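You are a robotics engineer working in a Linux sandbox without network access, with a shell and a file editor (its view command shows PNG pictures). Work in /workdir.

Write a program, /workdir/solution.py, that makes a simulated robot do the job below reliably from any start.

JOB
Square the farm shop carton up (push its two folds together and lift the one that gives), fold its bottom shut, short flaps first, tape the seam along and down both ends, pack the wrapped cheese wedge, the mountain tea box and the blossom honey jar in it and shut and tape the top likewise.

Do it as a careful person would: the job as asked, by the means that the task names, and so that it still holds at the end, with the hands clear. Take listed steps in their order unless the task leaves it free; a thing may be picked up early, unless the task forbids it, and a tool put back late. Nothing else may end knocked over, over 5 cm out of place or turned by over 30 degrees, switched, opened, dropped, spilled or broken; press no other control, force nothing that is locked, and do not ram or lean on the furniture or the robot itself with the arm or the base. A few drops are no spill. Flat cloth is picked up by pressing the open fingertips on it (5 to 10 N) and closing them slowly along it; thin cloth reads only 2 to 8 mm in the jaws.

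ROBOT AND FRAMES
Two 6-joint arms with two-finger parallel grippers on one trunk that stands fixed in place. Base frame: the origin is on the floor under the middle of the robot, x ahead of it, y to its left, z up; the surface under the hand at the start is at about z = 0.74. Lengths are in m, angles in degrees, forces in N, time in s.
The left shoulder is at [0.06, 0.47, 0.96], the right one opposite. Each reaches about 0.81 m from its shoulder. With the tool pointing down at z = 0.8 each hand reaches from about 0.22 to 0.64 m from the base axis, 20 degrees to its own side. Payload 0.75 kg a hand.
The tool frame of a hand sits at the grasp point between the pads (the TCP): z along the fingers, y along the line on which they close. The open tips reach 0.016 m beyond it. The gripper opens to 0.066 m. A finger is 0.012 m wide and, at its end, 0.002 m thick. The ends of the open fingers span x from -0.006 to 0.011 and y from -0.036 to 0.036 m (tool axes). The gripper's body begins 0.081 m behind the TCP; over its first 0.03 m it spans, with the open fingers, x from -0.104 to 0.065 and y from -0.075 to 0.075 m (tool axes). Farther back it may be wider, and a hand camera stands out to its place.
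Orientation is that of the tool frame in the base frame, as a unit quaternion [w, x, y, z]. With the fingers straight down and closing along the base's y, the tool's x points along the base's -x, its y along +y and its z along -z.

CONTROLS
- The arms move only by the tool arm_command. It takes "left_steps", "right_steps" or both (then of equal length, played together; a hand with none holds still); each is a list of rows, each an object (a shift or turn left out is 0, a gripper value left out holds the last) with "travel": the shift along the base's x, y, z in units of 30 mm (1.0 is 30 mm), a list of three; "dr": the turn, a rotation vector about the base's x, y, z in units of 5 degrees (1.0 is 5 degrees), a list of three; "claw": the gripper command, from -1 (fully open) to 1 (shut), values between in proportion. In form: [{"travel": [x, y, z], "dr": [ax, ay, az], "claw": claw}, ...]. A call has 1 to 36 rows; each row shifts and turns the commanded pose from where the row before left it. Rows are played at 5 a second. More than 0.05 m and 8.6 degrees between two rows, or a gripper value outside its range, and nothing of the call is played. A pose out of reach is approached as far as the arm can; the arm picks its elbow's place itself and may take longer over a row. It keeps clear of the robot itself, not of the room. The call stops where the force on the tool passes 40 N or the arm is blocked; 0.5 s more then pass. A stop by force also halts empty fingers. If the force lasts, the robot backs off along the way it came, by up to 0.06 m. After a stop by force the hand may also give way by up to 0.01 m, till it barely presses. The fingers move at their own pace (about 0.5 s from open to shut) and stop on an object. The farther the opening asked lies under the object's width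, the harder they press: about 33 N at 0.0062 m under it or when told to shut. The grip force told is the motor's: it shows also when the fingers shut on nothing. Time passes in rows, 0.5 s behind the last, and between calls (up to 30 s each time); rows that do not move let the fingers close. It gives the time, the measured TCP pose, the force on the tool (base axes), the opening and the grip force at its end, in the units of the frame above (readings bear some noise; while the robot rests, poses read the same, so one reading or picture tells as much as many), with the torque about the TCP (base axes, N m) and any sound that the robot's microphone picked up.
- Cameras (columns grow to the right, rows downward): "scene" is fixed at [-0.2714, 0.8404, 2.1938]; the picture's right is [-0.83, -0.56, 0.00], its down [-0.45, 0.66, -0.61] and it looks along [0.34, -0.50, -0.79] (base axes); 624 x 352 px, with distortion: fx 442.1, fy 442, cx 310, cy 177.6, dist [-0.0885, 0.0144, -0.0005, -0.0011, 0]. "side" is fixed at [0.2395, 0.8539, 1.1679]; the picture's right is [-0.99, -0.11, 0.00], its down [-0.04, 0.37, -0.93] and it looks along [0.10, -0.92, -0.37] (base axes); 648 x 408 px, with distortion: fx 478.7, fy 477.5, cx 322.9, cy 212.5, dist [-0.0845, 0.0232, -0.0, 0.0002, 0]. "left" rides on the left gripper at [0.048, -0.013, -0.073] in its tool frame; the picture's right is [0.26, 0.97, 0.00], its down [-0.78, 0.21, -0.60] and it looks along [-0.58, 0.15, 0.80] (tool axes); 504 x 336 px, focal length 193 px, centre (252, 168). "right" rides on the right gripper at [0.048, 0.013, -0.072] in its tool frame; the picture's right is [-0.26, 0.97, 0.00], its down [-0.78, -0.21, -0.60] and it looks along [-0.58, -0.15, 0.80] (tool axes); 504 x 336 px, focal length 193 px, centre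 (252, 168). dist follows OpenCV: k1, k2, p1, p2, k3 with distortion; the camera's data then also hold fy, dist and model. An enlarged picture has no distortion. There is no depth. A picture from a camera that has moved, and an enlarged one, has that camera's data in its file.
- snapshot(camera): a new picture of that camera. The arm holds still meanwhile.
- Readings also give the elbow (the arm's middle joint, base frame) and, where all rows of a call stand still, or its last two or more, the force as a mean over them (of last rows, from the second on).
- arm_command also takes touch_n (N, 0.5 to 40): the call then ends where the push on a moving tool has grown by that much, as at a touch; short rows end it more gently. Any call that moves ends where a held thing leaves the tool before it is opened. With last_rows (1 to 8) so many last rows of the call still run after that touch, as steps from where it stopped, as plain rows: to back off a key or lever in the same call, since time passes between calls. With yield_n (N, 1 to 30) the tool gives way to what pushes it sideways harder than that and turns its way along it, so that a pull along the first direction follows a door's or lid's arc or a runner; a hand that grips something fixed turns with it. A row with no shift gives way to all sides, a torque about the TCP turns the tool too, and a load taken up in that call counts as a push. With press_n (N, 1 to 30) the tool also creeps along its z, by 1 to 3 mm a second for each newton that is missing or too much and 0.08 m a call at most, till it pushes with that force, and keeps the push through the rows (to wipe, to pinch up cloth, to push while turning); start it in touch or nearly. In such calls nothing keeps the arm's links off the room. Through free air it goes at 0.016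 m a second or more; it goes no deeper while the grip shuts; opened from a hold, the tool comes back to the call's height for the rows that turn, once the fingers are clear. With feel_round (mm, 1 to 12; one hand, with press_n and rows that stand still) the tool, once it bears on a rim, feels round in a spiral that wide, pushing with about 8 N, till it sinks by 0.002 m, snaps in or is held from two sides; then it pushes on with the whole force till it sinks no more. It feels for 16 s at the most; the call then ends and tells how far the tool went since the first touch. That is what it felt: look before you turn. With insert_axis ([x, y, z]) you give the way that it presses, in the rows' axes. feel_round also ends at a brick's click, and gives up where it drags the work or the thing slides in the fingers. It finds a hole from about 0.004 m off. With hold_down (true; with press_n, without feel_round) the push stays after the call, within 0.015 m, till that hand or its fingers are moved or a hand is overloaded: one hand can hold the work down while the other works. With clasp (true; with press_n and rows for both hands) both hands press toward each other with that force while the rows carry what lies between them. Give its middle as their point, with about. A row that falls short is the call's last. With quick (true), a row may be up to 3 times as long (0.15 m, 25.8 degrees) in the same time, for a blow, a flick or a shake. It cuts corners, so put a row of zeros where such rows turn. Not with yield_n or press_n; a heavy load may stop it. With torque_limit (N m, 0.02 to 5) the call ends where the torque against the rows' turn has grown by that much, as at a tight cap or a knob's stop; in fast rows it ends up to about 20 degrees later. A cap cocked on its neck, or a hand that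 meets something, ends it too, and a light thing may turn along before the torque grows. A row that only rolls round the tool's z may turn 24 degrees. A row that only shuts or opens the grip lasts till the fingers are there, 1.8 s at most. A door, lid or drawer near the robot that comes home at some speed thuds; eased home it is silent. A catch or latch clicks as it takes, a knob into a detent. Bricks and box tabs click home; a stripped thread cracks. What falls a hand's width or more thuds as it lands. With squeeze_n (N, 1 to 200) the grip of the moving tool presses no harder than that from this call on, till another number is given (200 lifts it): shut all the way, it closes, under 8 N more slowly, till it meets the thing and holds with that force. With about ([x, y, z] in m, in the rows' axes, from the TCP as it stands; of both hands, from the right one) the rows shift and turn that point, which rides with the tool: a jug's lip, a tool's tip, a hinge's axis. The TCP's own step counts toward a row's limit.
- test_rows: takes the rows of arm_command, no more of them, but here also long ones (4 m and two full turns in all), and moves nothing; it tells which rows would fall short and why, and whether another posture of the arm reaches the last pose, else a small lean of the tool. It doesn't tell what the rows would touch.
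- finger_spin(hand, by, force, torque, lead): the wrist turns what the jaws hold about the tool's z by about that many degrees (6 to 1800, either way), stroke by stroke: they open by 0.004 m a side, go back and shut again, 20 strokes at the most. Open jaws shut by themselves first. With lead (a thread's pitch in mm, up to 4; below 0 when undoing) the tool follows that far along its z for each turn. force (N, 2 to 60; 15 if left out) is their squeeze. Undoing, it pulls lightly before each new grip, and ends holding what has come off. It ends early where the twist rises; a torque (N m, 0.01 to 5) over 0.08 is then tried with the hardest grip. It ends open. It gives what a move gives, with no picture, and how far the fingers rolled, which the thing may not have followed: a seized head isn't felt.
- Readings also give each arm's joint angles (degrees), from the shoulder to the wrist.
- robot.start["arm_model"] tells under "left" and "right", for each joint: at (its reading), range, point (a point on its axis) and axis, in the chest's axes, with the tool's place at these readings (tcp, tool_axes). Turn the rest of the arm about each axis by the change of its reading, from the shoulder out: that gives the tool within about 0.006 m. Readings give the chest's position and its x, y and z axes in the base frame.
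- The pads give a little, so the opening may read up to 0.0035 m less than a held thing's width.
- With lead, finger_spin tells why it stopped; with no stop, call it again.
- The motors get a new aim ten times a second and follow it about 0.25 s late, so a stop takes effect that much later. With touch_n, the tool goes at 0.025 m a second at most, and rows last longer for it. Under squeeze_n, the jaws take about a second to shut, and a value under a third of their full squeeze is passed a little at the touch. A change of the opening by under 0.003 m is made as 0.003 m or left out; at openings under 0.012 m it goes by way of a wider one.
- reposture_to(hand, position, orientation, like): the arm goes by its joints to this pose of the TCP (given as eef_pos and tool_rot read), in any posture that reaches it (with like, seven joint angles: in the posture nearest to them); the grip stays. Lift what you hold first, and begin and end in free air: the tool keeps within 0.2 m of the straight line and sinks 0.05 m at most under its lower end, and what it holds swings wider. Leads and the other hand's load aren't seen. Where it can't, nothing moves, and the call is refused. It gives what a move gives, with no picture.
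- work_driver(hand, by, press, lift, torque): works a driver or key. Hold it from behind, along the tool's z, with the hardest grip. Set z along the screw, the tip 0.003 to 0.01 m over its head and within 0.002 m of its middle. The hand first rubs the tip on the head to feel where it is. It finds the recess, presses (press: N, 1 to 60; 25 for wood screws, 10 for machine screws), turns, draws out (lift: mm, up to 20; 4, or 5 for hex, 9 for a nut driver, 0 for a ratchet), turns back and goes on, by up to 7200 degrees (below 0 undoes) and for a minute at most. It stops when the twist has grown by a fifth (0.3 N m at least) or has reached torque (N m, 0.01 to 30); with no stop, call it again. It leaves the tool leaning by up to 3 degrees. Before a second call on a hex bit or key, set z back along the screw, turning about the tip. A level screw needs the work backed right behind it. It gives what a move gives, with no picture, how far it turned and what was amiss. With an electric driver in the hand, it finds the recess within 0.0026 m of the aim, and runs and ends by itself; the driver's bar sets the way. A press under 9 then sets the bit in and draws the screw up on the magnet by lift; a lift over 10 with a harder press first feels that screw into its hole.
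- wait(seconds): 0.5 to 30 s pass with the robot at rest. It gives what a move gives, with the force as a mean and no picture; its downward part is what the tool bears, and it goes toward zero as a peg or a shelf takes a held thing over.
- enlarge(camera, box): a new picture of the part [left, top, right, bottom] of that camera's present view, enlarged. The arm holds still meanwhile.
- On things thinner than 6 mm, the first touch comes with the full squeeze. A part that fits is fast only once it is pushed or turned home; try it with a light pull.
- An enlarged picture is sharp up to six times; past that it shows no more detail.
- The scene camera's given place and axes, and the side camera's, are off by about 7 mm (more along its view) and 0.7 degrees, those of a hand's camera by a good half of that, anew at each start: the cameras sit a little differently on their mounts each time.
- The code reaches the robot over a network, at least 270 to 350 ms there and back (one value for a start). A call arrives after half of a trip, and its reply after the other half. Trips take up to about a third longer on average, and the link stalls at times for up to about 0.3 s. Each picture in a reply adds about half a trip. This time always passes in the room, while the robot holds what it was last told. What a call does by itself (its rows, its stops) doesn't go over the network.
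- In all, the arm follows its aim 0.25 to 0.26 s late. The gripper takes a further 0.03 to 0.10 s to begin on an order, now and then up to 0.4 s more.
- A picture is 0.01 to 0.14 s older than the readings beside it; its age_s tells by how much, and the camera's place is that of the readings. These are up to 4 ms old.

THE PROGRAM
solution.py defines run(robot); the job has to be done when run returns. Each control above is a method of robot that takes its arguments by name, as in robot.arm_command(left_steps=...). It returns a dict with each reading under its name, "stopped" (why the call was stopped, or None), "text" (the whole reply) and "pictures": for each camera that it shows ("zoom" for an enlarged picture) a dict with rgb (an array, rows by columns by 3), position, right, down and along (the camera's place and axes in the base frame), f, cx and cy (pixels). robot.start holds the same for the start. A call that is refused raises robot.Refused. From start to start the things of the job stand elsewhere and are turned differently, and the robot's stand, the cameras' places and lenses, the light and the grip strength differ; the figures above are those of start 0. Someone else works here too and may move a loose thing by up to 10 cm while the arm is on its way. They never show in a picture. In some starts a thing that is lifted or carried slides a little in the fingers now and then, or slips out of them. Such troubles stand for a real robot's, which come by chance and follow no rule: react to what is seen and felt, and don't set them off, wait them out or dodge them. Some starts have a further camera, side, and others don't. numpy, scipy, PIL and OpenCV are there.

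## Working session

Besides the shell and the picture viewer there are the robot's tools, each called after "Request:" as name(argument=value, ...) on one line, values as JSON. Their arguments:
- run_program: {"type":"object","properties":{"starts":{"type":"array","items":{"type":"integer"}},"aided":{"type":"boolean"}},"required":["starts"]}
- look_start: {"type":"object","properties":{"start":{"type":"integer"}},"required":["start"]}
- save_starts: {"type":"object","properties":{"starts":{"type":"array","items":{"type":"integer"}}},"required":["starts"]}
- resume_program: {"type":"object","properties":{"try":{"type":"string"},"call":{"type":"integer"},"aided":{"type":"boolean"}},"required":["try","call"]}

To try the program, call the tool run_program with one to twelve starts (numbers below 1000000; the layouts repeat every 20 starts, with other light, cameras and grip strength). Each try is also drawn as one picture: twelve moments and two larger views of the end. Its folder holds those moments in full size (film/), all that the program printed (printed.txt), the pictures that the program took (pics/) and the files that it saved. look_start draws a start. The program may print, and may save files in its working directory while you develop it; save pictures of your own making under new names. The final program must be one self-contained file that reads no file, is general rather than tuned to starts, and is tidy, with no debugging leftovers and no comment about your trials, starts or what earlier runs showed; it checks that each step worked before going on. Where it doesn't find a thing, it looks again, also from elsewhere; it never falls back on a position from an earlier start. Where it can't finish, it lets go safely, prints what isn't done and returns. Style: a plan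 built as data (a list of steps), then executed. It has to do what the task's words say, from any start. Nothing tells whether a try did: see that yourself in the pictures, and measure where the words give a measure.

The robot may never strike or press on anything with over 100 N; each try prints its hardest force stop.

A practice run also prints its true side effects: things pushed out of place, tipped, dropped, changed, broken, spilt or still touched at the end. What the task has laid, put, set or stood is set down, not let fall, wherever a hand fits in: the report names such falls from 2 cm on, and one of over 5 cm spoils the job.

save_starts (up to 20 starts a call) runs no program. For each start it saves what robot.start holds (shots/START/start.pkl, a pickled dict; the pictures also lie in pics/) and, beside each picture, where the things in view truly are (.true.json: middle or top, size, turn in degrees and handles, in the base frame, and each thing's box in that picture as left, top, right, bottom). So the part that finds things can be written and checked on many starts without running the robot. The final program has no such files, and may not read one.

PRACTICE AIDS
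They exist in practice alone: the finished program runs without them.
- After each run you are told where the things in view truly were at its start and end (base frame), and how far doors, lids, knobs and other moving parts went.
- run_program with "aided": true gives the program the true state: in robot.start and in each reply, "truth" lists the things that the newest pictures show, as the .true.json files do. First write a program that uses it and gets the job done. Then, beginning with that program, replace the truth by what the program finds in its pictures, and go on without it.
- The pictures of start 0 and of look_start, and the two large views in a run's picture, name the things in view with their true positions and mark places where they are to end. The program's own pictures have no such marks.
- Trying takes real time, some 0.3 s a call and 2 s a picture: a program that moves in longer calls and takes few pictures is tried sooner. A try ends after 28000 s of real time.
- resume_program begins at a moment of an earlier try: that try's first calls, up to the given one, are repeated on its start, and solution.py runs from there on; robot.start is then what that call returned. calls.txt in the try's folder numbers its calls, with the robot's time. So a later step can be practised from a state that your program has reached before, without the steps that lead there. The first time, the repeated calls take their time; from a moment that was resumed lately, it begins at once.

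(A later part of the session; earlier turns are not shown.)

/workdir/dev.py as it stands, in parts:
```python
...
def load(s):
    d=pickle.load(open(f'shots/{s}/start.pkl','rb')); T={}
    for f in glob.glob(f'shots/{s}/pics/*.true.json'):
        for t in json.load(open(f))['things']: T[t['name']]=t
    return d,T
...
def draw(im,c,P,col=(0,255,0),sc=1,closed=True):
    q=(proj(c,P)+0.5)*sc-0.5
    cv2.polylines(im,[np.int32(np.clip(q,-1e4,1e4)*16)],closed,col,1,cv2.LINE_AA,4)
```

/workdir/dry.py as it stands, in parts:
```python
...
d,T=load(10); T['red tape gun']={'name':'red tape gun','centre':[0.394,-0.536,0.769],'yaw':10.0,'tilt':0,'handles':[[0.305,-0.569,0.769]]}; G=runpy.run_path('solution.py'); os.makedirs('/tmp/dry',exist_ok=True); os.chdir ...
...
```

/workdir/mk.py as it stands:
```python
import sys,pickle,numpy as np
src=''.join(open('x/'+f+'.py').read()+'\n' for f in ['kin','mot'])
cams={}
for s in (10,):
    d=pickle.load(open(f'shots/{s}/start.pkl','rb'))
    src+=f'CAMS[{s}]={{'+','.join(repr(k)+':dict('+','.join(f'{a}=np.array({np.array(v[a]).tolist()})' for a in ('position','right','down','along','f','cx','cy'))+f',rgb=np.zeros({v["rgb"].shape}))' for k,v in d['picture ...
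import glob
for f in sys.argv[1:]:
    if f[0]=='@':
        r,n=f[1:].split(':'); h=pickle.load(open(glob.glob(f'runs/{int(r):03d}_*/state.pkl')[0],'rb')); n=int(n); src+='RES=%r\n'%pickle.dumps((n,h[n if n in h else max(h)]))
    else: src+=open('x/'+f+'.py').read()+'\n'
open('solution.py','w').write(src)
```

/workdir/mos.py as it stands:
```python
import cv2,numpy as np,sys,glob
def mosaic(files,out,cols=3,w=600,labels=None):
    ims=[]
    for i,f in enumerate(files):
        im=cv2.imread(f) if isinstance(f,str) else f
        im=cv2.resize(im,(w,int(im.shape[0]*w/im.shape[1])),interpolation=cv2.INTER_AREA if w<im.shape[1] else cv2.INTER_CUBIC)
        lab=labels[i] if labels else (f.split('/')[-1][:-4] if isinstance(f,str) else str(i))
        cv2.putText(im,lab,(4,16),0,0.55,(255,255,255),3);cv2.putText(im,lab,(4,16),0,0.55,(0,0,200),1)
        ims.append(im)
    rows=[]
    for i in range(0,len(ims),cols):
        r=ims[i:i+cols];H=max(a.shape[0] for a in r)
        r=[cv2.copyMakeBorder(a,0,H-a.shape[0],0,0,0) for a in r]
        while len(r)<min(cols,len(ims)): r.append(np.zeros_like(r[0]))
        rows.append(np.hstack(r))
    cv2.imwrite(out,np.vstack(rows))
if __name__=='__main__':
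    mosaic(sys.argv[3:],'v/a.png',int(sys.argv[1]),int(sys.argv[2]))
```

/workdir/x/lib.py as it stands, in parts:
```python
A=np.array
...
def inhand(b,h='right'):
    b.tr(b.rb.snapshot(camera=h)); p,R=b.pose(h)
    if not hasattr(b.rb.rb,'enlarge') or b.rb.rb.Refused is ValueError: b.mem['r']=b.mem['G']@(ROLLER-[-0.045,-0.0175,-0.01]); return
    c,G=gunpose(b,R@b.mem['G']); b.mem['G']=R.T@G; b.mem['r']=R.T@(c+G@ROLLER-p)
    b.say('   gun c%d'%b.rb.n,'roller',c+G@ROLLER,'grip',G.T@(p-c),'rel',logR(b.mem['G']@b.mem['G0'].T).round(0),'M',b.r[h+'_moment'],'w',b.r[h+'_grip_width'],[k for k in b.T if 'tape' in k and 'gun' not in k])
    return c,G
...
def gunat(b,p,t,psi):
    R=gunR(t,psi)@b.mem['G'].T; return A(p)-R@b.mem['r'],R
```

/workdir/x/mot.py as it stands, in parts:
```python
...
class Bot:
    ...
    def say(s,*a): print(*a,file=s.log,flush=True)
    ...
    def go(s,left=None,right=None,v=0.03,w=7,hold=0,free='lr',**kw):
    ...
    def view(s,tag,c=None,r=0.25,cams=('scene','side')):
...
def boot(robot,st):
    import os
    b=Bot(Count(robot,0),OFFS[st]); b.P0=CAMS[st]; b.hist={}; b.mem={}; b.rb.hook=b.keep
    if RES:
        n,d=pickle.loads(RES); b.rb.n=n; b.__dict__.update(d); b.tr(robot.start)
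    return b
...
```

```bash
cd /workdir; cut -c1-170 runs/017_start10/log.txt | tail -50; python3 mos.py 4 500 runs/017_start10/v0[1-9]*.png
```

```text
 c1 r [ 0.329 -0.499  0.951] e [-1.2  1.5  1. ] [ 0.2 -0.   0. ] F [1. 0. 4.] w 0.066 q [ -5 -13 125  -4  69  -8]
# g c2 [0.375, -0.125, 0.742] -90.0 0 rw=2
 c3 r [ 0.35  -0.561  0.798] e [-2.2 -0.3 -0.8] [-0.   0.8 -0.2] F [ 2. -0.  4.] w 0.066 q [-16  13 130  -5  39 151]
 c4 r [ 0.352 -0.561  0.76 ] e [-1.1 -0.1  1. ] [-0.2  0.2 -0.2] F [ 2. -1.  4.] w 0.066 q [-16  20 130  -5  31 152]
 grip right 0.0217 22.9 None
   gun c6 roller [ 0.543 -0.561  0.769] grip [-0.047 -0.014 -0.01 ] rel [ 0.  0. -1.] M [0.1, 0.27, 0.0] w 0.0217 []
 c7 r [ 0.353 -0.561  0.807] e [ 0.3  0.5 -1.9] [0.1 0.4 0.3] F [ 4. -1. -8.] w 0.0217 q [-16  12 129  -4  41 151]
   gun c8 roller [ 0.543 -0.567  0.765] grip [-0.048 -0.014 -0.009] rel [  3. -14.   1.] M [-0.11, 0.29, 0.13] w 0.0217 []
 c9 r [ 0.391 -0.563  0.904] e [-1.5 -1.5 -5.2] [0.1 0.8 0.2] F [  1.  -0. -10.] w 0.0217 q [-15   5 115  -4  63 152]
   gun c10 roller [ 0.535 -0.576  0.768] grip [-0.052 -0.013 -0.01 ] rel [  1. -46.   1.] M [-0.21, 0.0, 0.08] w 0.0217 []
 c11 r [ 0.433 -0.561  1.004] e [-0.2 -0.3 -4.9] [-0.2  0.7  0.2] F [-9.  1. -8.] w 0.0217 q [-13   6  93  -5  83 154]
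   gun c12 roller [ 0.583 -0.575  0.875] grip [-0.052 -0.011 -0.011] rel [ -5. -45.  -2.] M [-0.17, -0.02, 0.01] w 0.0217 []
# up c13 [0.375, -0.125, 0.742] -90.0 0 rw=2
 c14 r [ 0.451 -0.352  1.025] e [ 1.  -1.8 -5.2] [-0.3  0.5  0.4] F [-9. -3. -8.] w 0.0217 q [ 18  10  84  -4  88 105]
   gun c15 roller [ 0.481 -0.21   0.893] grip [-0.051 -0.022 -0.011] rel [  0. -46.   1.] M [-0.22, -0.29, 0.02] w 0.0217 []
 c17 r [ 0.452 -0.251  1.025] e [ 2.  -1.2 -5.3] [-0.9  1.2  0.2] F [-8. -1. -2.] w 0.0217 q [   4   21  109   87   89 -130]
   gun c18 roller [ 0.41  -0.143  0.863] grip [-0.052 -0.012 -0.016] rel [  2. -39.   0.] M [-0.23, 0.03, -0.3] w 0.0217 []
# hang c21 [0.375, -0.125, 0.742] -90.0 0 rw=2
 c22 l [ 0.369 -0.04   0.77 ] e [-2.4  3.4 -4.3] [ 0.6  0.6 -0.4] F [-4.  4.  3.] w 0.0 q [-58  46  80  -5  24   7]
 c23 l [ 0.373 -0.046  0.766] e [ 1.9 -2.7 10.5] [-0.9 -0.4  0.1] F [-7. 12. 13.] w 0.0 q [-58  47  80  -4  22   6]
 c24 r [ 0.486 -0.203  0.978] e [  1.    1.2 -10.8] [-1.1  1.5  0.2] F [-4. -2. -7.] w 0.0217 q [  16   19   94   52   62 -109]
   gun c25 roller [ 0.478 -0.229  0.779] grip [-0.054 -0.013 -0.019] rel [  0. -38.  -1.] M [0.2, 0.34, 0.15] w 0.0217 []
# pre c28 [0.379, -0.132, 0.742] -91.0 0 rw=2
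```

View /workdir/v/a.png

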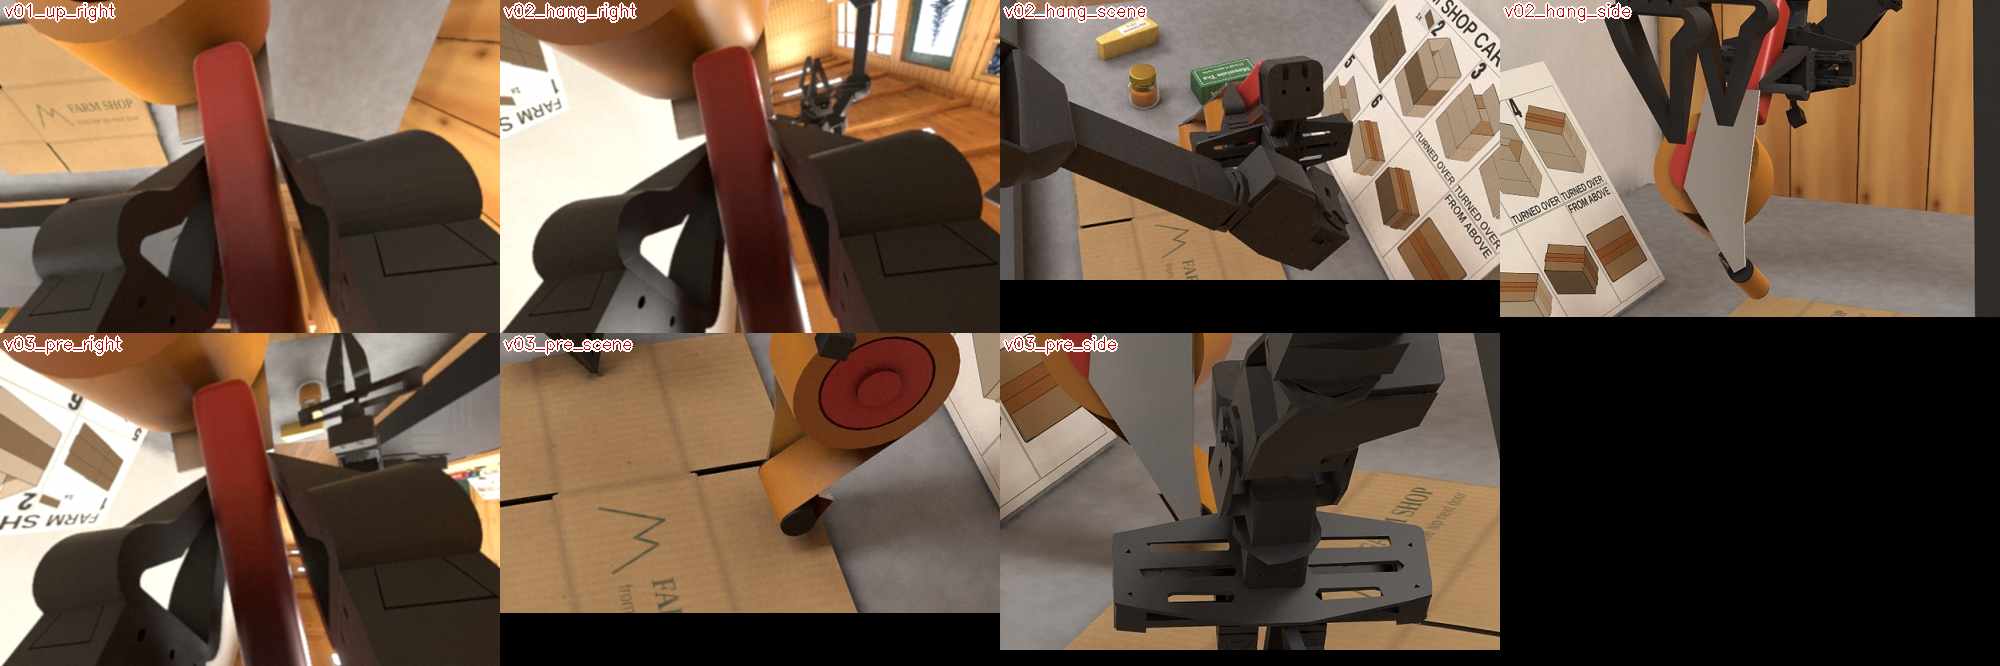

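```bash
cd /workdir
cat > x/e8.py <<'E'
def run(robot):
    b=boot(robot,10); T=[-1,0,0]; y=-0.22; b.load['right']=(0.4,A([0.04,0,0.05]))
    V=lambda tag,x: (inhand(b),b.view(tag,[x,y,0.78],0.12,cams=('scene',)))
    b.go(right=gunat(b,[0.48,y,0.775],T,70),v=0.01,hold=2); inhand(b)
    b.go(right=gunat(b,[0.48,y,0.762],T,70),v=0.003,hold=2,free=''); V('touch',0.46)
    for x in (0.46,0.42,0.36,0.32):
        b.go(right=gunat(b,[x,y,0.762],T,70),v=0.008,hold=2,free=''); V('x%d'%(x*100),x+0.03)
    for psi in (100,120,135,150):
        b.go(right=gunat(b,[x,y,0.764],T,psi),v=0.015,w=4,hold=2,free=''); V('psi%d'%psi,x+0.03); b.say(b.r['text'][:200].split('clock')[0])
    b.go(right=gunat(b,[x,y,0.80],T,psi),v=0.008,w=4,hold=2,free=''); V('up',x+0.03)
    b.go(right=gunat(b,[x,y,0.88],T,110),v=0.012,w=4,hold=2,free=''); V('up',x+0.05); b.say(b.T.keys())
E
python3 mk.py lib e8 @17:28; python3 dry.py 2>&1 | tail -30
```

```text
 c29 r [ 0.449 -0.199  0.982] [  19    9  112   65   49 -128]
 c31 r [ 0.45  -0.211  0.945] [  17   12  114   68   49 -134]
 c34 r [ 0.428 -0.209  0.953] [  19    8  118   69   48 -136]
 c37 r [ 0.388 -0.209  0.952] [  21    2  127   73   45 -138]
 c40 r [ 0.328 -0.21   0.95 ] [  25   -7  138   77   41 -141]
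 c43 r [ 0.288 -0.21   0.949] [  30  -13  145   80   38 -140]
 c46 r [ 0.39  -0.21   0.942] [  17   13  113   57   66 -105]
 c49 r [ 0.447 -0.21   0.91 ] [ 14  33  91  54  82 -88]
 c52 r [ 0.48  -0.21   0.875] [ 12  48  73  55  93 -75]
 c55 r [ 0.503 -0.211  0.831] [ 12  65  53  59 104 -61]
 c58 r [ 0.501 -0.211  0.874] [ 12  59  56  59 105 -59]
 c61 r [ 0.414 -0.209  1.048] [ 16  12  93  51  84 -80]
```

Request:
resume_program(try="runs/017_start10", call=28, aided=true)

```text
start 10: the program ran to its end; ended at 91 s after 35 calls; force stops 0; side effects: parcel left is still touched; parcel gun is still touched; picture: runs/018_start10/film.png
truly, at the start (base frame, m): farm shop carton middle [0.375, -0.125, 0.742], turned -90.0 degrees; wrapped cheese wedge middle [0.377, 0.276, 0.76], turned -153.0 degrees; farm shop carton inside top [0.33, -0.125, 0.818], turned -90.0 degrees; mountain tea box middle [0.527, 0.107, 0.76], turned -171.0 degrees; blossom honey jar middle [0.384, 0.109, 0.771], turned -175.0 degrees; farm shop carton left bottom flap middle [0.29, -0.09, 0.748], turned to 0.0 degrees (shut 90.0, open 0.0); farm shop carton left wall middle [0.375, -0.09, 0.748], turned to 2.0 degrees (shut 90.0, open 0.0); farm shop carton front bottom flap middle [0.286, -0.125, 0.742], turned to 0.0 degrees (shut 90.0, open 0.0); farm shop carton left top flap middle [0.46, -0.09, 0.748], turned to 0.0 degrees (shut 90.0, open 0.0); farm shop carton front top flap middle [0.464, -0.125, 0.742], turned to 0.0 degrees (shut 90.0, open 0.0); farm shop carton back bottom flap middle [0.286, -0.275, 0.751], turned to 0.0 degrees (shut 90.0, open 0.0); farm shop carton back wall middle [0.375, -0.275, 0.751], turned to 178.0 degrees (shut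 90.0, open 0.0); farm shop carton right bottom flap middle [0.29, -0.31, 0.744], turned to -0.0 degrees (shut 90.0, open 0.0); farm shop carton right wall middle [0.375, -0.31, 0.744], turned to 2.0 degrees (shut 90.0, open 0.0); farm shop carton back top flap middle [0.464, -0.275, 0.751], turned to 0.0 degrees (shut 90.0, open 0.0); farm shop carton right top flap middle [0.46, -0.31, 0.744], turned to -0.0 degrees (shut 90.0, open 0.0)
truly, at the end (base frame, m): farm shop carton middle [0.38, -0.134, 0.742], turned -91.0 degrees; wrapped cheese wedge middle [0.377, 0.276, 0.76], turned -153.0 degrees; farm shop carton inside top [0.335, -0.134, 0.818], turned -91.0 degrees; mountain tea box middle [0.527, 0.107, 0.76], turned -171.0 degrees; blossom honey jar middle [0.384, 0.109, 0.771], turned -175.0 degrees; farm shop carton left wall middle [0.38, -0.099, 0.748], turned to 2.0 degrees (shut 90.0, open 0.0); red tape gun middle [0.426, -0.221, 0.995], turned -180.0 degrees; farm shop carton left bottom flap middle [0.295, -0.098, 0.748], turned to 0.0 degrees (shut 90.0, open 0.0); farm shop carton left top flap middle [0.465, -0.1, 0.748], turned to 0.0 degrees (shut 90.0, open 0.0); farm shop carton front bottom flap middle [0.291, -0.133, 0.742], turned to 0.0 degrees (shut 90.0, open 0.0); farm shop carton front top flap middle [0.469, -0.135, 0.742], turned to 0.0 degrees (shut 90.0, open 0.0); farm shop carton back wall middle [0.378, -0.284, 0.751], turned to 178.0 degrees (shut 90.0, open 0.0); farm shop carton back bottom flap middle [0.289, -0.283, 0.751], turned to 0.1 degrees (shut 90.0, open 0.0); farm shop carton back top flap middle [0.467, -0.285, 0.751], turned to 0.5 degrees (shut 90.0, open 0.0); farm shop carton right wall middle [0.377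, -0.32, 0.744], turned to 2.0 degrees (shut 90.0, open 0.0); farm shop carton right bottom flap middle [0.293, -0.318, 0.744], turned to -0.0 degrees (shut 90.0, open 0.0)
truly, parts that move: farm shop carton left bottom flap turns from 90 (shut) to 0 (open) degrees: 0 at the start, 0 to 0 on the way, 0 at the end; farm shop carton left wall turns from 90 (shut) to 0 (open) degrees: 2 at the start, 2 to 2 on the way, 2 at the end; farm shop carton front bottom flap turns from 90 (shut) to 0 (open) degrees: 0 at the start, 0 to 0 on the way, 0 at the end; farm shop carton left top flap turns from 90 (shut) to 0 (open) degrees: 0 at the start, 0 to 0 on the way, 0 at the end; farm shop carton front top flap turns from 90 (shut) to 0 (open) degrees: 0 at the start, 0 to 0 on the way, 0 at the end; farm shop carton back bottom flap turns from 90 (shut) to 0 (open) degrees: 0 at the start, 0 to 0.1 on the way, 0.1 at the end; farm shop carton back wall turns from 90 (shut) to 0 (open) degrees: 178 at the start, 178 to 178 on the way, 178 at the end; farm shop carton right bottom flap turns from 90 (shut) to 0 (open) degrees: -0 at the start, -0 to -0 on the way, -0 at the end
```

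```bash
cd /workdir; cut -c1-150 runs/018_start10/log.txt | sed 's/ w 0.*q .*//' | tail -50; python3 mos.py 4 480 runs/018_start10/v*.png
```

```text
 c29 r [ 0.45  -0.201  0.969] e [ 0.7 -0.9 -3.6] [-0.4  1.4 -0.5] F [12.  3. -6.]
   gun c30 roller [ 0.474 -0.221  0.772] grip [-0.053 -0.015 -0.019] rel [  1. -38.   0.] M [0.0, 0.35, 0.29] w 0.0217 []
 c31 r [ 0.448 -0.202  0.96 ] e [-0.8 -0.8  1.7] [ 0.  -0.1 -0.2] F [-1.  1.  0.]
   gun c32 roller [ 0.48  -0.221  0.764] grip [-0.053 -0.014 -0.019] rel [  1. -38.   0.] M [-0.14, 0.08, -0.07] w 0.0217 []
# touch c33 [0.379, -0.133, 0.742] -91.0 0 rw=2
 c34 r [ 0.429 -0.202  0.959] e [ 0.1 -0.8  1.2] [-0.1 -0.3 -0.1] F [11.  3. -6.]
   gun c35 roller [ 0.462 -0.221  0.764] grip [-0.052 -0.014 -0.019] rel [  1. -38.   0.] M [0.08, 0.23, 0.25] w 0.0217 []
# x46 c36 [0.379, -0.133, 0.742] -91.0 0 rw=2
 c37 r [ 0.389 -0.203  0.96 ] e [-0.2 -2.   2.1] [-0.1 -0.1 -0.1] F [10.  3. -5.]
   gun c38 roller [ 0.42  -0.222  0.764] grip [-0.053 -0.014 -0.018] rel [  2. -38.   1.] M [0.07, 0.27, 0.26] w 0.0217 []
# x42 c39 [0.379, -0.133, 0.742] -91.0 0 rw=2
 c40 r [ 0.328 -0.203  0.961] e [-0.2 -1.7  2.8] [-0.  -0.1 -0.1] F [ 9.  3. -7.]
   gun c41 roller [ 0.36  -0.221  0.765] grip [-0.053 -0.014 -0.018] rel [  1. -39.   0.] M [0.02, 0.33, 0.3] w 0.0217 []
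# x36 c42 [0.379, -0.134, 0.742] -91.0 0 rw=2
 c43 r [ 0.289 -0.205  0.961] e [ 0.  -2.9  2.7] [-0.2 -0.   0.1] F [ 8.  4. -6.]
   gun c44 roller [ 0.322 -0.223  0.765] grip [-0.053 -0.014 -0.018] rel [  1. -39.  -0.] M [0.07, 0.27, 0.3] w 0.0217 []
# x32 c45 [0.379, -0.134, 0.742] -91.0 0 rw=2
 c46 r [ 0.392 -0.205  0.952] e [ 0.8 -3.4  2.7] [ 0.1 -0.8 -0.1] F [-8. -2. -4.]
   gun c47 roller [ 0.322 -0.226  0.764] grip [-0.055 -0.012 -0.019] rel [ -1. -38.  -1.] M [0.03, -0.13, -0.27] w 0.0217 []
# psi100 c48 [0.38, -0.134, 0.742] -91.0 0 rw=2

 c49 r [ 0.456 -0.205  0.918] e [ 2.8 -3.8  3.4] [ 0.2 -1.   0.1] F [-10.  -2.  -2.]
   gun c50 roller [ 0.323 -0.223  0.765] grip [-0.057 -0.012 -0.018] rel [ -1. -38.  -0.] M [-0.06, -0.25, -0.2] w 0.0217 []
# psi120 c51 [0.38, -0.134, 0.742] -91.0 0 rw=2

 c52 r [ 0.493 -0.203  0.889] e [ 3.9 -1.6 12.8] [ 0.6 -0.4 -0.6] F [-10.  -3.   6.]
   gun c53 roller [ 0.323 -0.219  0.775] grip [-0.058 -0.012 -0.018] rel [ -0. -38.   0.] M [-0.19, 0.06, -0.04] w 0.0217 []
# psi135 c54 [0.38, -0.134, 0.742] -91.0 0 rw=2

 c55 r [ 0.526 -0.205  0.866] e [13.2 -3.  35.7] [ 2.  -0.1 -2.8] F [-7. -2. 22.]
   gun c56 roller [ 0.326 -0.219  0.821] grip [-0.06  -0.015 -0.017] rel [ -1. -35.   8.] M [0.1, 0.81, -0.26] w 0.0232 []
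# psi150 c57 [0.38, -0.134, 0.742] -91.0 0 rw=2

 c58 r [ 0.514 -0.206  0.873] e [ 0.6 -3.1  4.6] [ 0.   1.1 -0.9] F [16.  2. -4.]
   gun c59 roller [ 0.32  -0.221  0.808] grip [-0.059 -0.014 -0.018] rel [ -0. -35.   7.] M [0.09, 0.48, 0.28] w 0.0231 []
# up c60 [0.38, -0.134, 0.742] -91.0 0 rw=2
 c61 r [ 0.427 -0.202  1.053] e [ 2.5 -0.5 -2.7] [ 0.  -0.2  0.2] F [12.  3. -4.]
   gun c62 roller [ 0.344 -0.221  0.868] grip [-0.057 -0.012 -0.019] rel [  2. -35.   1.] M [0.19, 0.16, 0.15] w 0.0217 []
# up c63 [0.38, -0.134, 0.742] -91.0 0 rw=2
dict_keys(['farm shop carton', 'wrapped cheese wedge', 'inside', 'mountain tea box', 'blossom honey jar', 'left bottom flap', 'left wall', 'front bott
```

View /workdir/v/a.png

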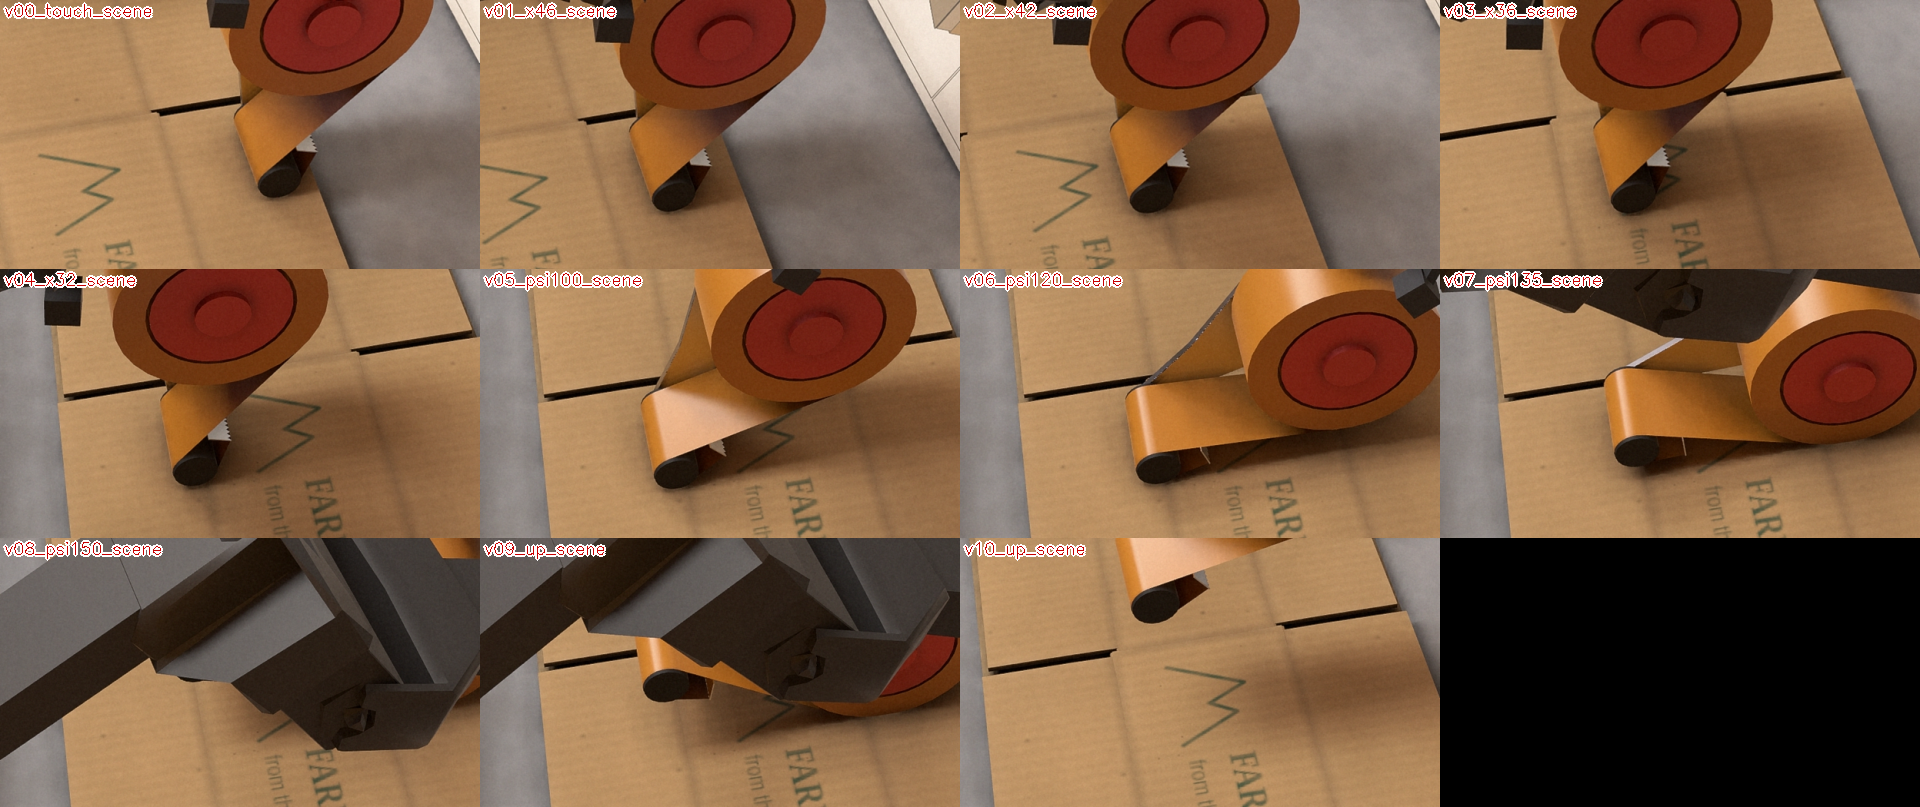

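```bash
cd /workdir
cat > x/e8.py <<'E'
def run(robot):
    b=boot(robot,10); T=[-1,0,0]; y=-0.22; b.load['right']=(0.4,A([0.04,0,0.05]))
    V=lambda tag,x: (inhand(b),b.view(tag,[x,y,0.78],0.1,cams=('scene',)))
    b.go(right=gunat(b,[0.48,y,0.757],T,70),v=0.003,hold=4,free=''); V('touch',0.46)
    b.go(right=gunat(b,[0.45,y,0.757],T,70),v=0.005,hold=2,free=''); V('x45',0.47)
    b.go(right=gunat(b,[0.42,y,0.750],T,90),v=0.005,hold=2,free=''); V('x42',0.45)
    b.go(right=gunat(b,[0.39,y,0.748],T,90),v=0.005,hold=2,free=''); V('x39',0.42)
    b.go(right=gunat(b,[0.38,y,0.752],T,50),v=0.005,hold=2,free=''); V('x38',0.41)
    b.go(right=gunat(b,[0.34,y,0.752],T,50),v=0.005,hold=2,free=''); V('x34',0.38)
    b.go(right=gunat(b,[0.33,y,0.80],T,70),v=0.005,hold=2,free=''); V('up',0.38); b.say(b.T.keys())
E
python3 mk.py lib e8 @18:33; python3 dry.py 2>&1 | tail -3
```

```text
LIMIT right [ 39.019 -16.724 156.525 123.28   27.639 176.523]
LIMIT right [  37.969  -17.19   155.395  117.684   27.432 -177.55 ]
 c52 r [ 0.302 -0.208  0.992] [  28  -17  138   67   42 -125]
```

Request:
resume_program(try="runs/018_start10", call=33, aided=true)

```text
start 10: the program ran to its end; ended at 86 s after 21 calls; force stops 0; side effects: parcel left is still touched; parcel gun is still touched; picture: runs/019_start10/film.png
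truly, at the start (base frame, m): farm shop carton middle [0.375, -0.125, 0.742], turned -90.0 degrees; wrapped cheese wedge middle [0.377, 0.276, 0.76], turned -153.0 degrees; farm shop carton inside top [0.33, -0.125, 0.818], turned -90.0 degrees; mountain tea box middle [0.527, 0.107, 0.76], turned -171.0 degrees; blossom honey jar middle [0.384, 0.109, 0.771], turned -175.0 degrees; farm shop carton left bottom flap middle [0.29, -0.09, 0.748], turned to 0.0 degrees (shut 90.0, open 0.0); farm shop carton left wall middle [0.375, -0.09, 0.748], turned to 2.0 degrees (shut 90.0, open 0.0); farm shop carton front bottom flap middle [0.286, -0.125, 0.742], turned to 0.0 degrees (shut 90.0, open 0.0); farm shop carton left top flap middle [0.46, -0.09, 0.748], turned to 0.0 degrees (shut 90.0, open 0.0); farm shop carton front top flap middle [0.464, -0.125, 0.742], turned to 0.0 degrees (shut 90.0, open 0.0); farm shop carton back bottom flap middle [0.286, -0.275, 0.751], turned to 0.0 degrees (shut 90.0, open 0.0); farm shop carton back wall middle [0.375, -0.275, 0.751], turned to 178.0 degrees (shut 90.0, open 0.0); farm shop carton right bottom flap middle [0.29, -0.31, 0.744], turned to -0.0 degrees (shut 90.0, open 0.0); farm shop carton right wall middle [0.375, -0.31, 0.744], turned to 2.0 degrees (shut 90.0, open 0.0); farm shop carton back top flap middle [0.464, -0.275, 0.751], turned to 0.0 degrees (shut 90.0, open 0.0); farm shop carton right top flap middle [0.46, -0.31, 0.744], turned to -0.0 degrees (shut 90.0, open 0.0)
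truly, at the end (base frame, m): farm shop carton middle [0.38, -0.134, 0.742], turned -91.0 degrees; wrapped cheese wedge middle [0.377, 0.276, 0.76], turned -153.0 degrees; mountain tea box middle [0.527, 0.107, 0.76], turned -171.0 degrees; blossom honey jar middle [0.384, 0.109, 0.771], turned -175.0 degrees; farm shop carton left wall middle [0.38, -0.099, 0.748], turned to 2.0 degrees (shut 90.0, open 0.0); red tape gun middle [0.351, -0.222, 0.95], turned 2.0 degrees; farm shop carton left bottom flap middle [0.295, -0.098, 0.748], turned to 0.0 degrees (shut 90.0, open 0.0); farm shop carton left top flap middle [0.465, -0.1, 0.748], turned to 0.0 degrees (shut 90.0, open 0.0); farm shop carton front bottom flap middle [0.291, -0.133, 0.742], turned to 0.0 degrees (shut 90.0, open 0.0); farm shop carton front top flap middle [0.468, -0.135, 0.742], turned to 0.0 degrees (shut 90.0, open 0.0); farm shop carton back wall middle [0.378, -0.284, 0.751], turned to 178.0 degrees (shut 90.0, open 0.0); farm shop carton back bottom flap middle [0.289, -0.283, 0.751], turned to 0.0 degrees (shut 90.0, open 0.0); farm shop carton back top flap middle [0.467, -0.285, 0.751], turned to 0.5 degrees (shut 90.0, open 0.0); farm shop carton right wall middle [0.377, -0.319, 0.744], turned to 2.0 degrees (shut 90.0, open 0.0); farm shop carton right bottom flap middle [0.292, -0.318, 0.744], turned to -0.0 degrees (shut 90.0, open 0.0); farm shop carton right top flap middle [0.462, -0.32, 0.744], turned to -0.1 degrees (shut 90.0, open 0.0)
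truly, parts that move: farm shop carton left bottom flap turns from 90 (shut) to 0 (open) degrees: 0 at the start, 0 to 0 on the way, 0 at the end; farm shop carton left wall turns from 90 (shut) to 0 (open) degrees: 2 at the start, 2 to 2 on the way, 2 at the end; farm shop carton front bottom flap turns from 90 (shut) to 0 (open) degrees: 0 at the start, 0 to 0 on the way, 0 at the end; farm shop carton left top flap turns from 90 (shut) to 0 (open) degrees: 0 at the start, 0 to 0 on the way, 0 at the end; farm shop carton front top flap turns from 90 (shut) to 0 (open) degrees: 0 at the start, 0 to 0 on the way, 0 at the end; farm shop carton back bottom flap turns from 90 (shut) to 0 (open) degrees: 0 at the start, 0 to 0 on the way, 0 at the end; farm shop carton back wall turns from 90 (shut) to 0 (open) degrees: 178 at the start, 178 to 178 on the way, 178 at the end; farm shop carton right bottom flap turns from 90 (shut) to 0 (open) degrees: -0 at the start, -0 to -0 on the way, -0 at the end
```

```bash
cd /workdir; cut -c1-150 runs/019_start10/log.txt | sed 's/ w 0.*q .*//' | tail -50; python3 mos.py 4 480 runs/019_start10/v*.png
```

```text
 c34 r [ 0.449 -0.201  0.959] e [-0.7  0.1  5.6] [ 0.4 -0.9  0.3] F [-1. -2.  5.]
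   gun c35 roller [ 0.484 -0.219  0.763] grip [-0.053 -0.014 -0.019] rel [  0. -38.  -1.] M [-0.17, 0.19, 0.22] w 0.0217 []
# touch c36 [0.379, -0.133, 0.742] -91.0 0 rw=2
 c37 r [ 0.421 -0.203  0.959] e [ 1.5 -1.9  5.5] [ 0.3 -1.4  0.1] F [10.  2. -3.]
   gun c38 roller [ 0.454 -0.222  0.764] grip [-0.052 -0.013 -0.019] rel [ -0. -38.  -0.] M [-0.04, 0.05, 0.27] w 0.0217 []
# x45 c39 [0.379, -0.133, 0.742] -91.0 0 rw=2
 c40 r [ 0.464 -0.202  0.961] e [ 5.7 -0.4 16.9] [ 1.6 -1.7 -0.8] F [-4.  1.  6.]
   gun c41 roller [ 0.432 -0.219  0.763] grip [-0.055 -0.014 -0.019] rel [  2. -36.   0.] M [0.15, -0.05, -0.28] w 0.0217 []
# x42 c42 [0.379, -0.133, 0.742] -91.0 0 rw=2
 c43 r [ 0.432 -0.202  0.96 ] e [ 4.2 -0.3 15.8] [ 1.4 -0.7 -1.2] F [4. 1. 5.]
   gun c44 roller [ 0.393 -0.22   0.764] grip [-0.054 -0.013 -0.018] rel [  0. -35.   1.] M [-0.21, 0.13, -0.16] w 0.0217 []
# x39 c45 [0.379, -0.134, 0.742] -91.0 0 rw=2
LIMIT right [  28.502   -5.036  146.471  109.229   37.708 -175.389]
LIMIT right [  29.404   -5.632  147.838  112.487   37.435 -179.052]
LIMIT right [ 30.356  -6.192 149.186 115.856  37.257 177.21 ]
 c46 r [ 0.314 -0.203  0.942] e [30.5 -1.2 14.3] [-0.3  6.4  1.1] F [ 7.  2. -2.]
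   gun c47 roller [ 0.397 -0.224  0.764] grip [-0.052 -0.014 -0.017] rel [  2. -33.  -1.] M [0.24, -0.16, 0.26] w 0.0217 []
# x38 c48 [0.379, -0.134, 0.742] -91.0 0 rw=2
 c49 r [ 0.279 -0.204  0.942] e [34.8 -1.3 17.2] [-0.8  4.5  1.1] F [5. 2. 1.]
   gun c50 roller [ 0.363 -0.221  0.764] grip [-0.051 -0.014 -0.017] rel [  2. -34.  -2.] M [0.03, -0.55, -0.06] w 0.0217 []
# x34 c51 [0.379, -0.134, 0.742] -91.0 0 rw=2
LIMIT right [ 36.638 -14.363 156.361 120.568  35.045 176.801]
LIMIT right [  35.675  -14.838  155.252  116.353   34.826 -178.404]
 c52 r [ 0.329 -0.204  1.001] e [29.4 -1.   6.2] [-1.1  8.4  1.1] F [-7. -2. -6.]
   gun c53 roller [ 0.323 -0.223  0.801] grip [-0.053 -0.013 -0.018] rel [  1. -35.  -0.] M [0.08, -0.03, -0.3] w 0.0217 []
# up c54 [0.38, -0.134, 0.742] -91.0 0 rw=2
dict_keys(['farm shop carton', 'wrapped cheese wedge', 'inside', 'mountain tea box', 'blossom honey jar', 'left bottom flap', 'left wall', 'front bott
```

View /workdir/v/a.png

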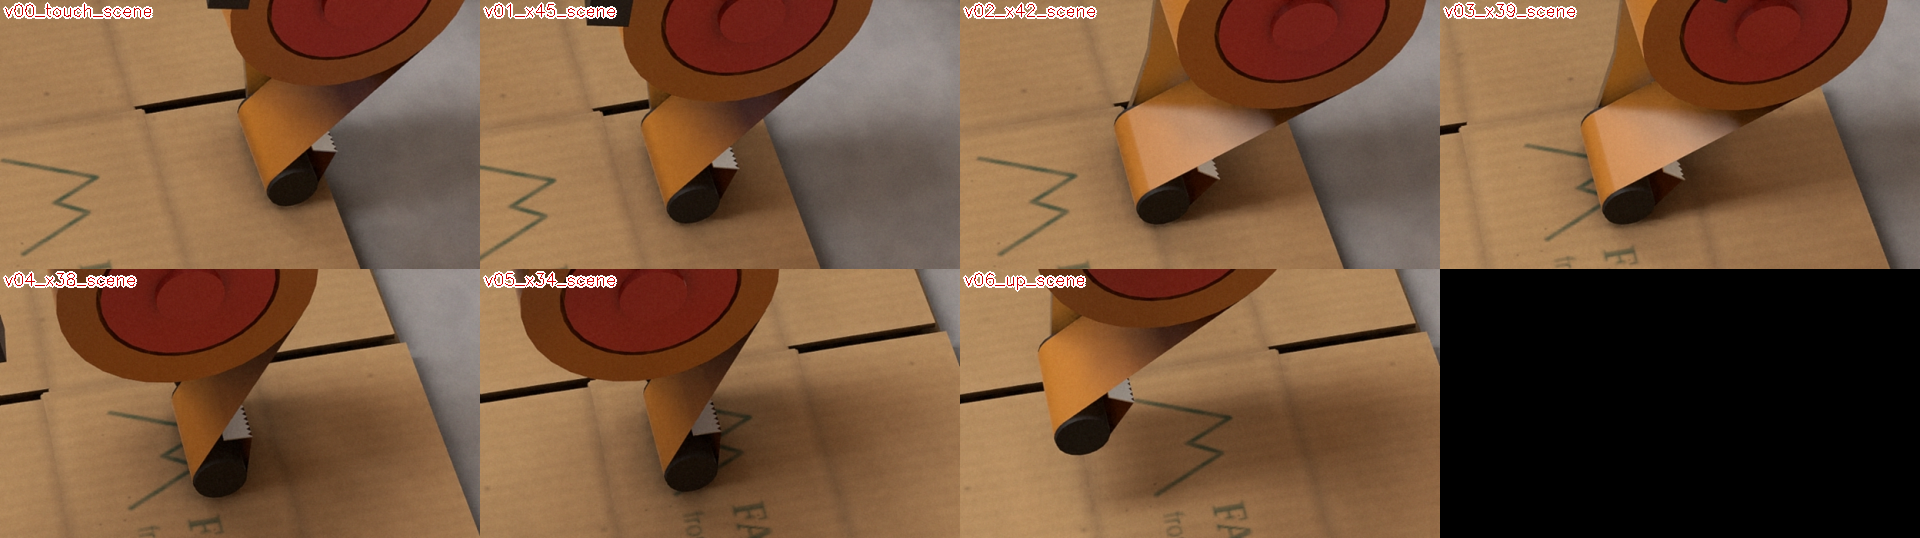

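```bash
cd /workdir
python3 - <<'E'
from dev import *
for s in range(20):
    d,T=load(s); l=T.get('leaflet'); g=T.get('red tape gun'); c=T['farm shop carton']
    o=''
    if l:
        a=np.radians(l['yaw']); u=np.array([np.cos(a),np.sin(a)]); v=np.array([-u[1],u[0]]); C=np.array(l['centre'][:2])
        o=f"leaf {l['centre'][:2]} {l['yaw']} frontL {(C-u*.21-v*.0965).round(2)} frontR {(C+u*.21-v*.0965).round(2)}"
    print(s,o,'gun',g and (g['centre'][:2],g['yaw']),'cart',c['centre'][:2],c['yaw'])
E
python3 - <<'E'
from dev import *
ims=[]
for s in (0,3,9,18):
    d,T=load(s); c=d['pictures']['scene']; im=cv2.resize(c['rgb'][:,:,::-1],None,fx=1.5,fy=1.5); im=cv2.convertScaleAbs(im,alpha=1.5)
    draw(im,c,[[.2,.6,.83],[.2,0,.83],[.2,-.6,.83],[-.2,-.6,.83],[-.2,0,.83],[-.2,.6,.83]],sc=1.5); ims.append(im)
mosaic(ims,'v/a.png',2,800)
E
```

```text
0 leaf [0.66, -0.177] -91.0 frontL [0.57 0.03] frontR [ 0.56 -0.39] gun ([0.365, -0.506], 28.0) cart [0.41, -0.09] -112.0
1  gun None cart [0.346, -0.311] -94.0
2  gun None cart [0.465, -0.086] -98.0Traceback (most recent call last):
  File "<stdin>", line 3, in <module>
KeyError: 'farm shop carton'
```

View /workdir/v/a.png

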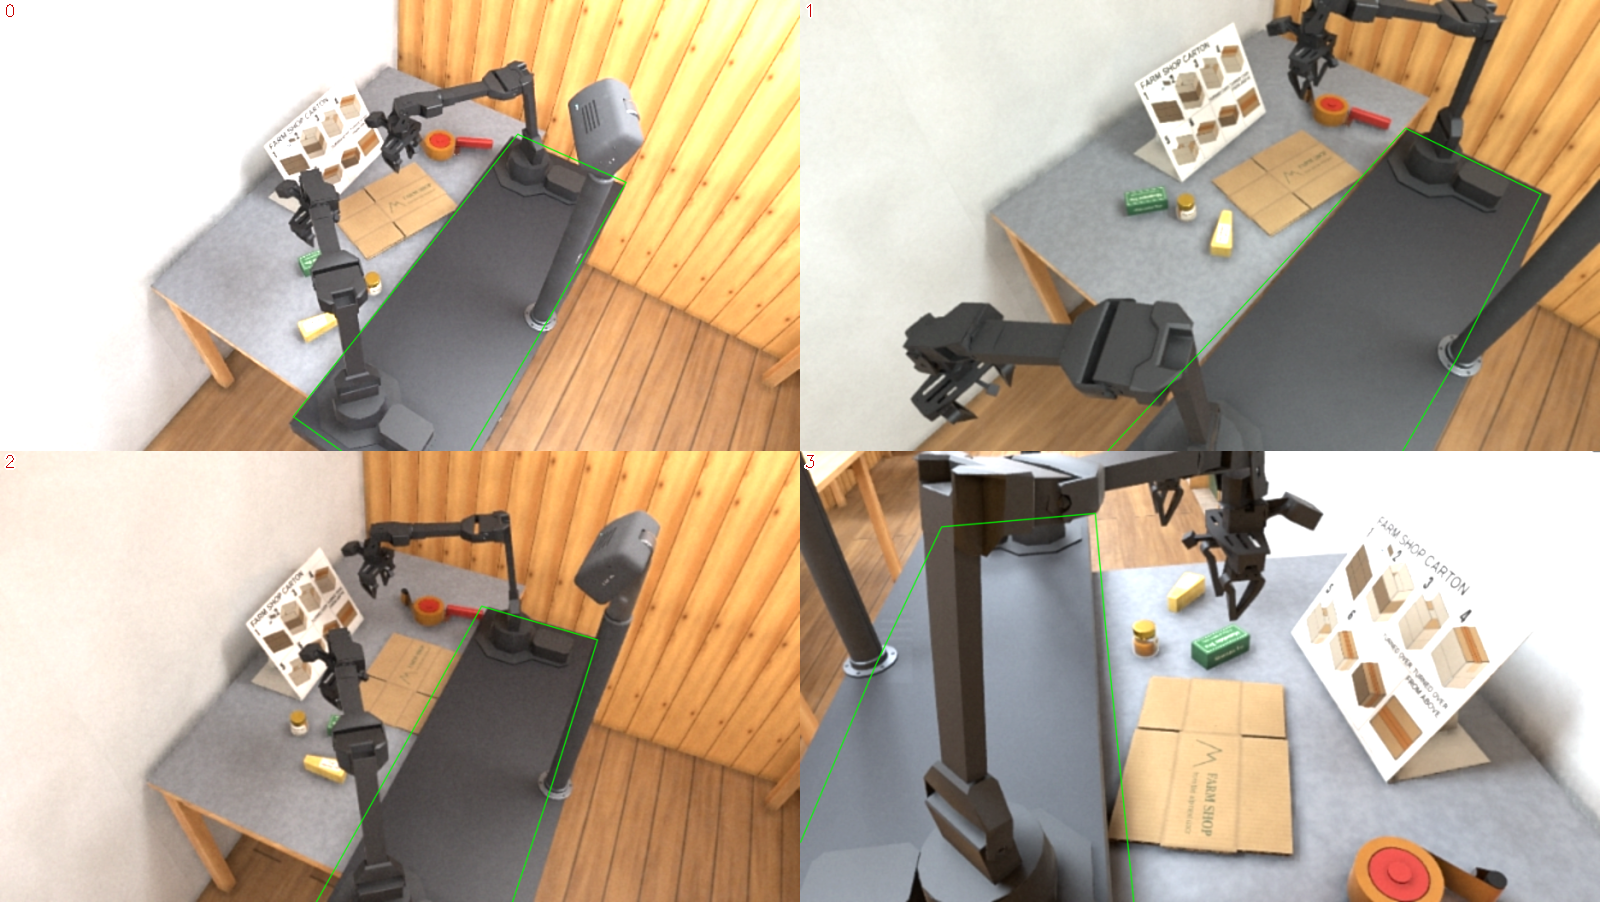

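```bash
cd /workdir
python3 - <<'E'
from dev import *
for s in range(20):
    d,T=load(s); l=T.get('leaflet'); g=T.get('red tape gun'); c=T.get('farm shop carton')
    o=''
    if l:
        a=np.radians(l['yaw']); u=np.array([np.cos(a),np.sin(a)]); v=np.array([-u[1],u[0]]); C=np.array(l['centre'][:2])
        o=f"L{(C-u*.21-v*.0965).round(2)} R{(C+u*.21-v*.0965).round(2)}"
    print(s,o,'g',g and (g['centre'][:2],g['yaw']),'c',c and (c['centre'][:2],c['yaw']),*[n[-7:-4]+str(T[n]['centre'][:2]) for n in ('wrapped cheese wedge','mountain tea box','blossom honey jar') if n in T])
E
```

```text
0 L[0.57 0.03] R[ 0.56 -0.39] g ([0.365, -0.506], 28.0) c ([0.41, -0.09], -112.0) e w[0.308, 0.318] tea[0.448, 0.152] ney[0.26, 0.132]
1  g None c ([0.346, -0.311], -94.0) e w[0.312, 0.008] tea[0.404, -0.127] ney[0.57, -0.028]
2  g None c ([0.465, -0.086], -98.0) e w[0.246, 0.128] tea[0.388, 0.207] ney[0.464, 0.077]
3 L[ 0.59 -0.07] R[ 0.59 -0.49] g None c None e w[0.381, 0.008] tea[0.609, 0.056] ney[0.504, 0.011]
4  g None c ([0.299, -0.181], -84.0) e w[0.395, 0.15] tea[0.557, -0.071] ney[0.281, 0.178]
5  g None c ([0.309, -0.172], -93.0) e w[0.353, 0.135] tea[0.5, 0.139] ney[0.383, -0.007]
6  g ([0.346, -0.431], 15.0) c ([0.48, -0.076], -110.0) e w[0.348, 0.385] tea[0.502, 0.229] ney[0.304, 0.189]
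7  g None c ([0.375, -0.125], -90.0) e w[0.433, 0.128] tea[0.33, 0.269] ney[0.332, 0.026]
8 L[ 0.59 -0.08] R[ 0.51 -0.5 ] g None c ([0.356, -0.258], -128.0) e w[0.397, 0.005] tea[0.523, 0.071] ney[0.296, -0.066]
9 L[ 0.58 -0.04] R[ 0.58 -0.46] g ([0.344, -0.586], 10.0) c ([0.325, -0.175], -90.0) e w[0.387, 0.155] tea[0.395, 0.008] ney[0.53, 0.058]
10  g None c ([0.375, -0.125], -90.0) e w[0.377, 0.276] tea[0.527, 0.107] ney[0.384, 0.109]
11 L[0.72 0.02] R[ 0.6  -0.38] g ([0.574, -0.607], 18.0) c ([0.333, -0.182], -89.0) e w[0.319, 0.059] tea[0.519, 0.161] ney[0.445, 0.037]
12  g None c ([0.326, -0.155], -70.0) e w[0.578, 0.137] tea[0.461, 0.072] ney[0.291, 0.072]
13 L[ 0.58 -0.04] R[ 0.6  -0.46] g ([0.408, -0.596], -13.0) c ([0.289, -0.163], -102.0) e w[0.319, 0.043] tea[0.492, -0.062] ney[0.393, 0.209]
14  g None c ([0.467, -0.264], -85.0) e w[0.42, 0.085] tea[0.535, 0.035] ney[0.306, 0.057]
15  g None c ([0.424, -0.263], -123.0) e w[0.303, 0.194] tea[0.509, 0.028] ney[0.375, 0.018]
16 L[ 0.64 -0.01] R[ 0.65 -0.43] g None c ([0.381, -0.167], -60.0) e w[0.313, 0.186] tea[0.505, 0.048] ney[0.395, 0.032]
17 L[ 0.62 -0.14] R[ 0.6  -0.56] g ([0.399, -0.587], 4.0) c ([0.317, -0.22], -82.0) e w[0.316, 0.064] tea[0.619, -0.062] ney[0.411, -0.046]
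18  g None c ([0.365, -0.149], -106.0) e w[0.385, 0.266] tea[0.421, 0.042] ney[0.274, 0.079]
19 L[0.63 0.01] R[ 0.63 -0.41] g ([0.394, -0.536], 10.0) c ([0.375, -0.125], -90.0) e w[0.48, 0.161] tea[0.572, 0.04] ney[0.405, 0.04]
```

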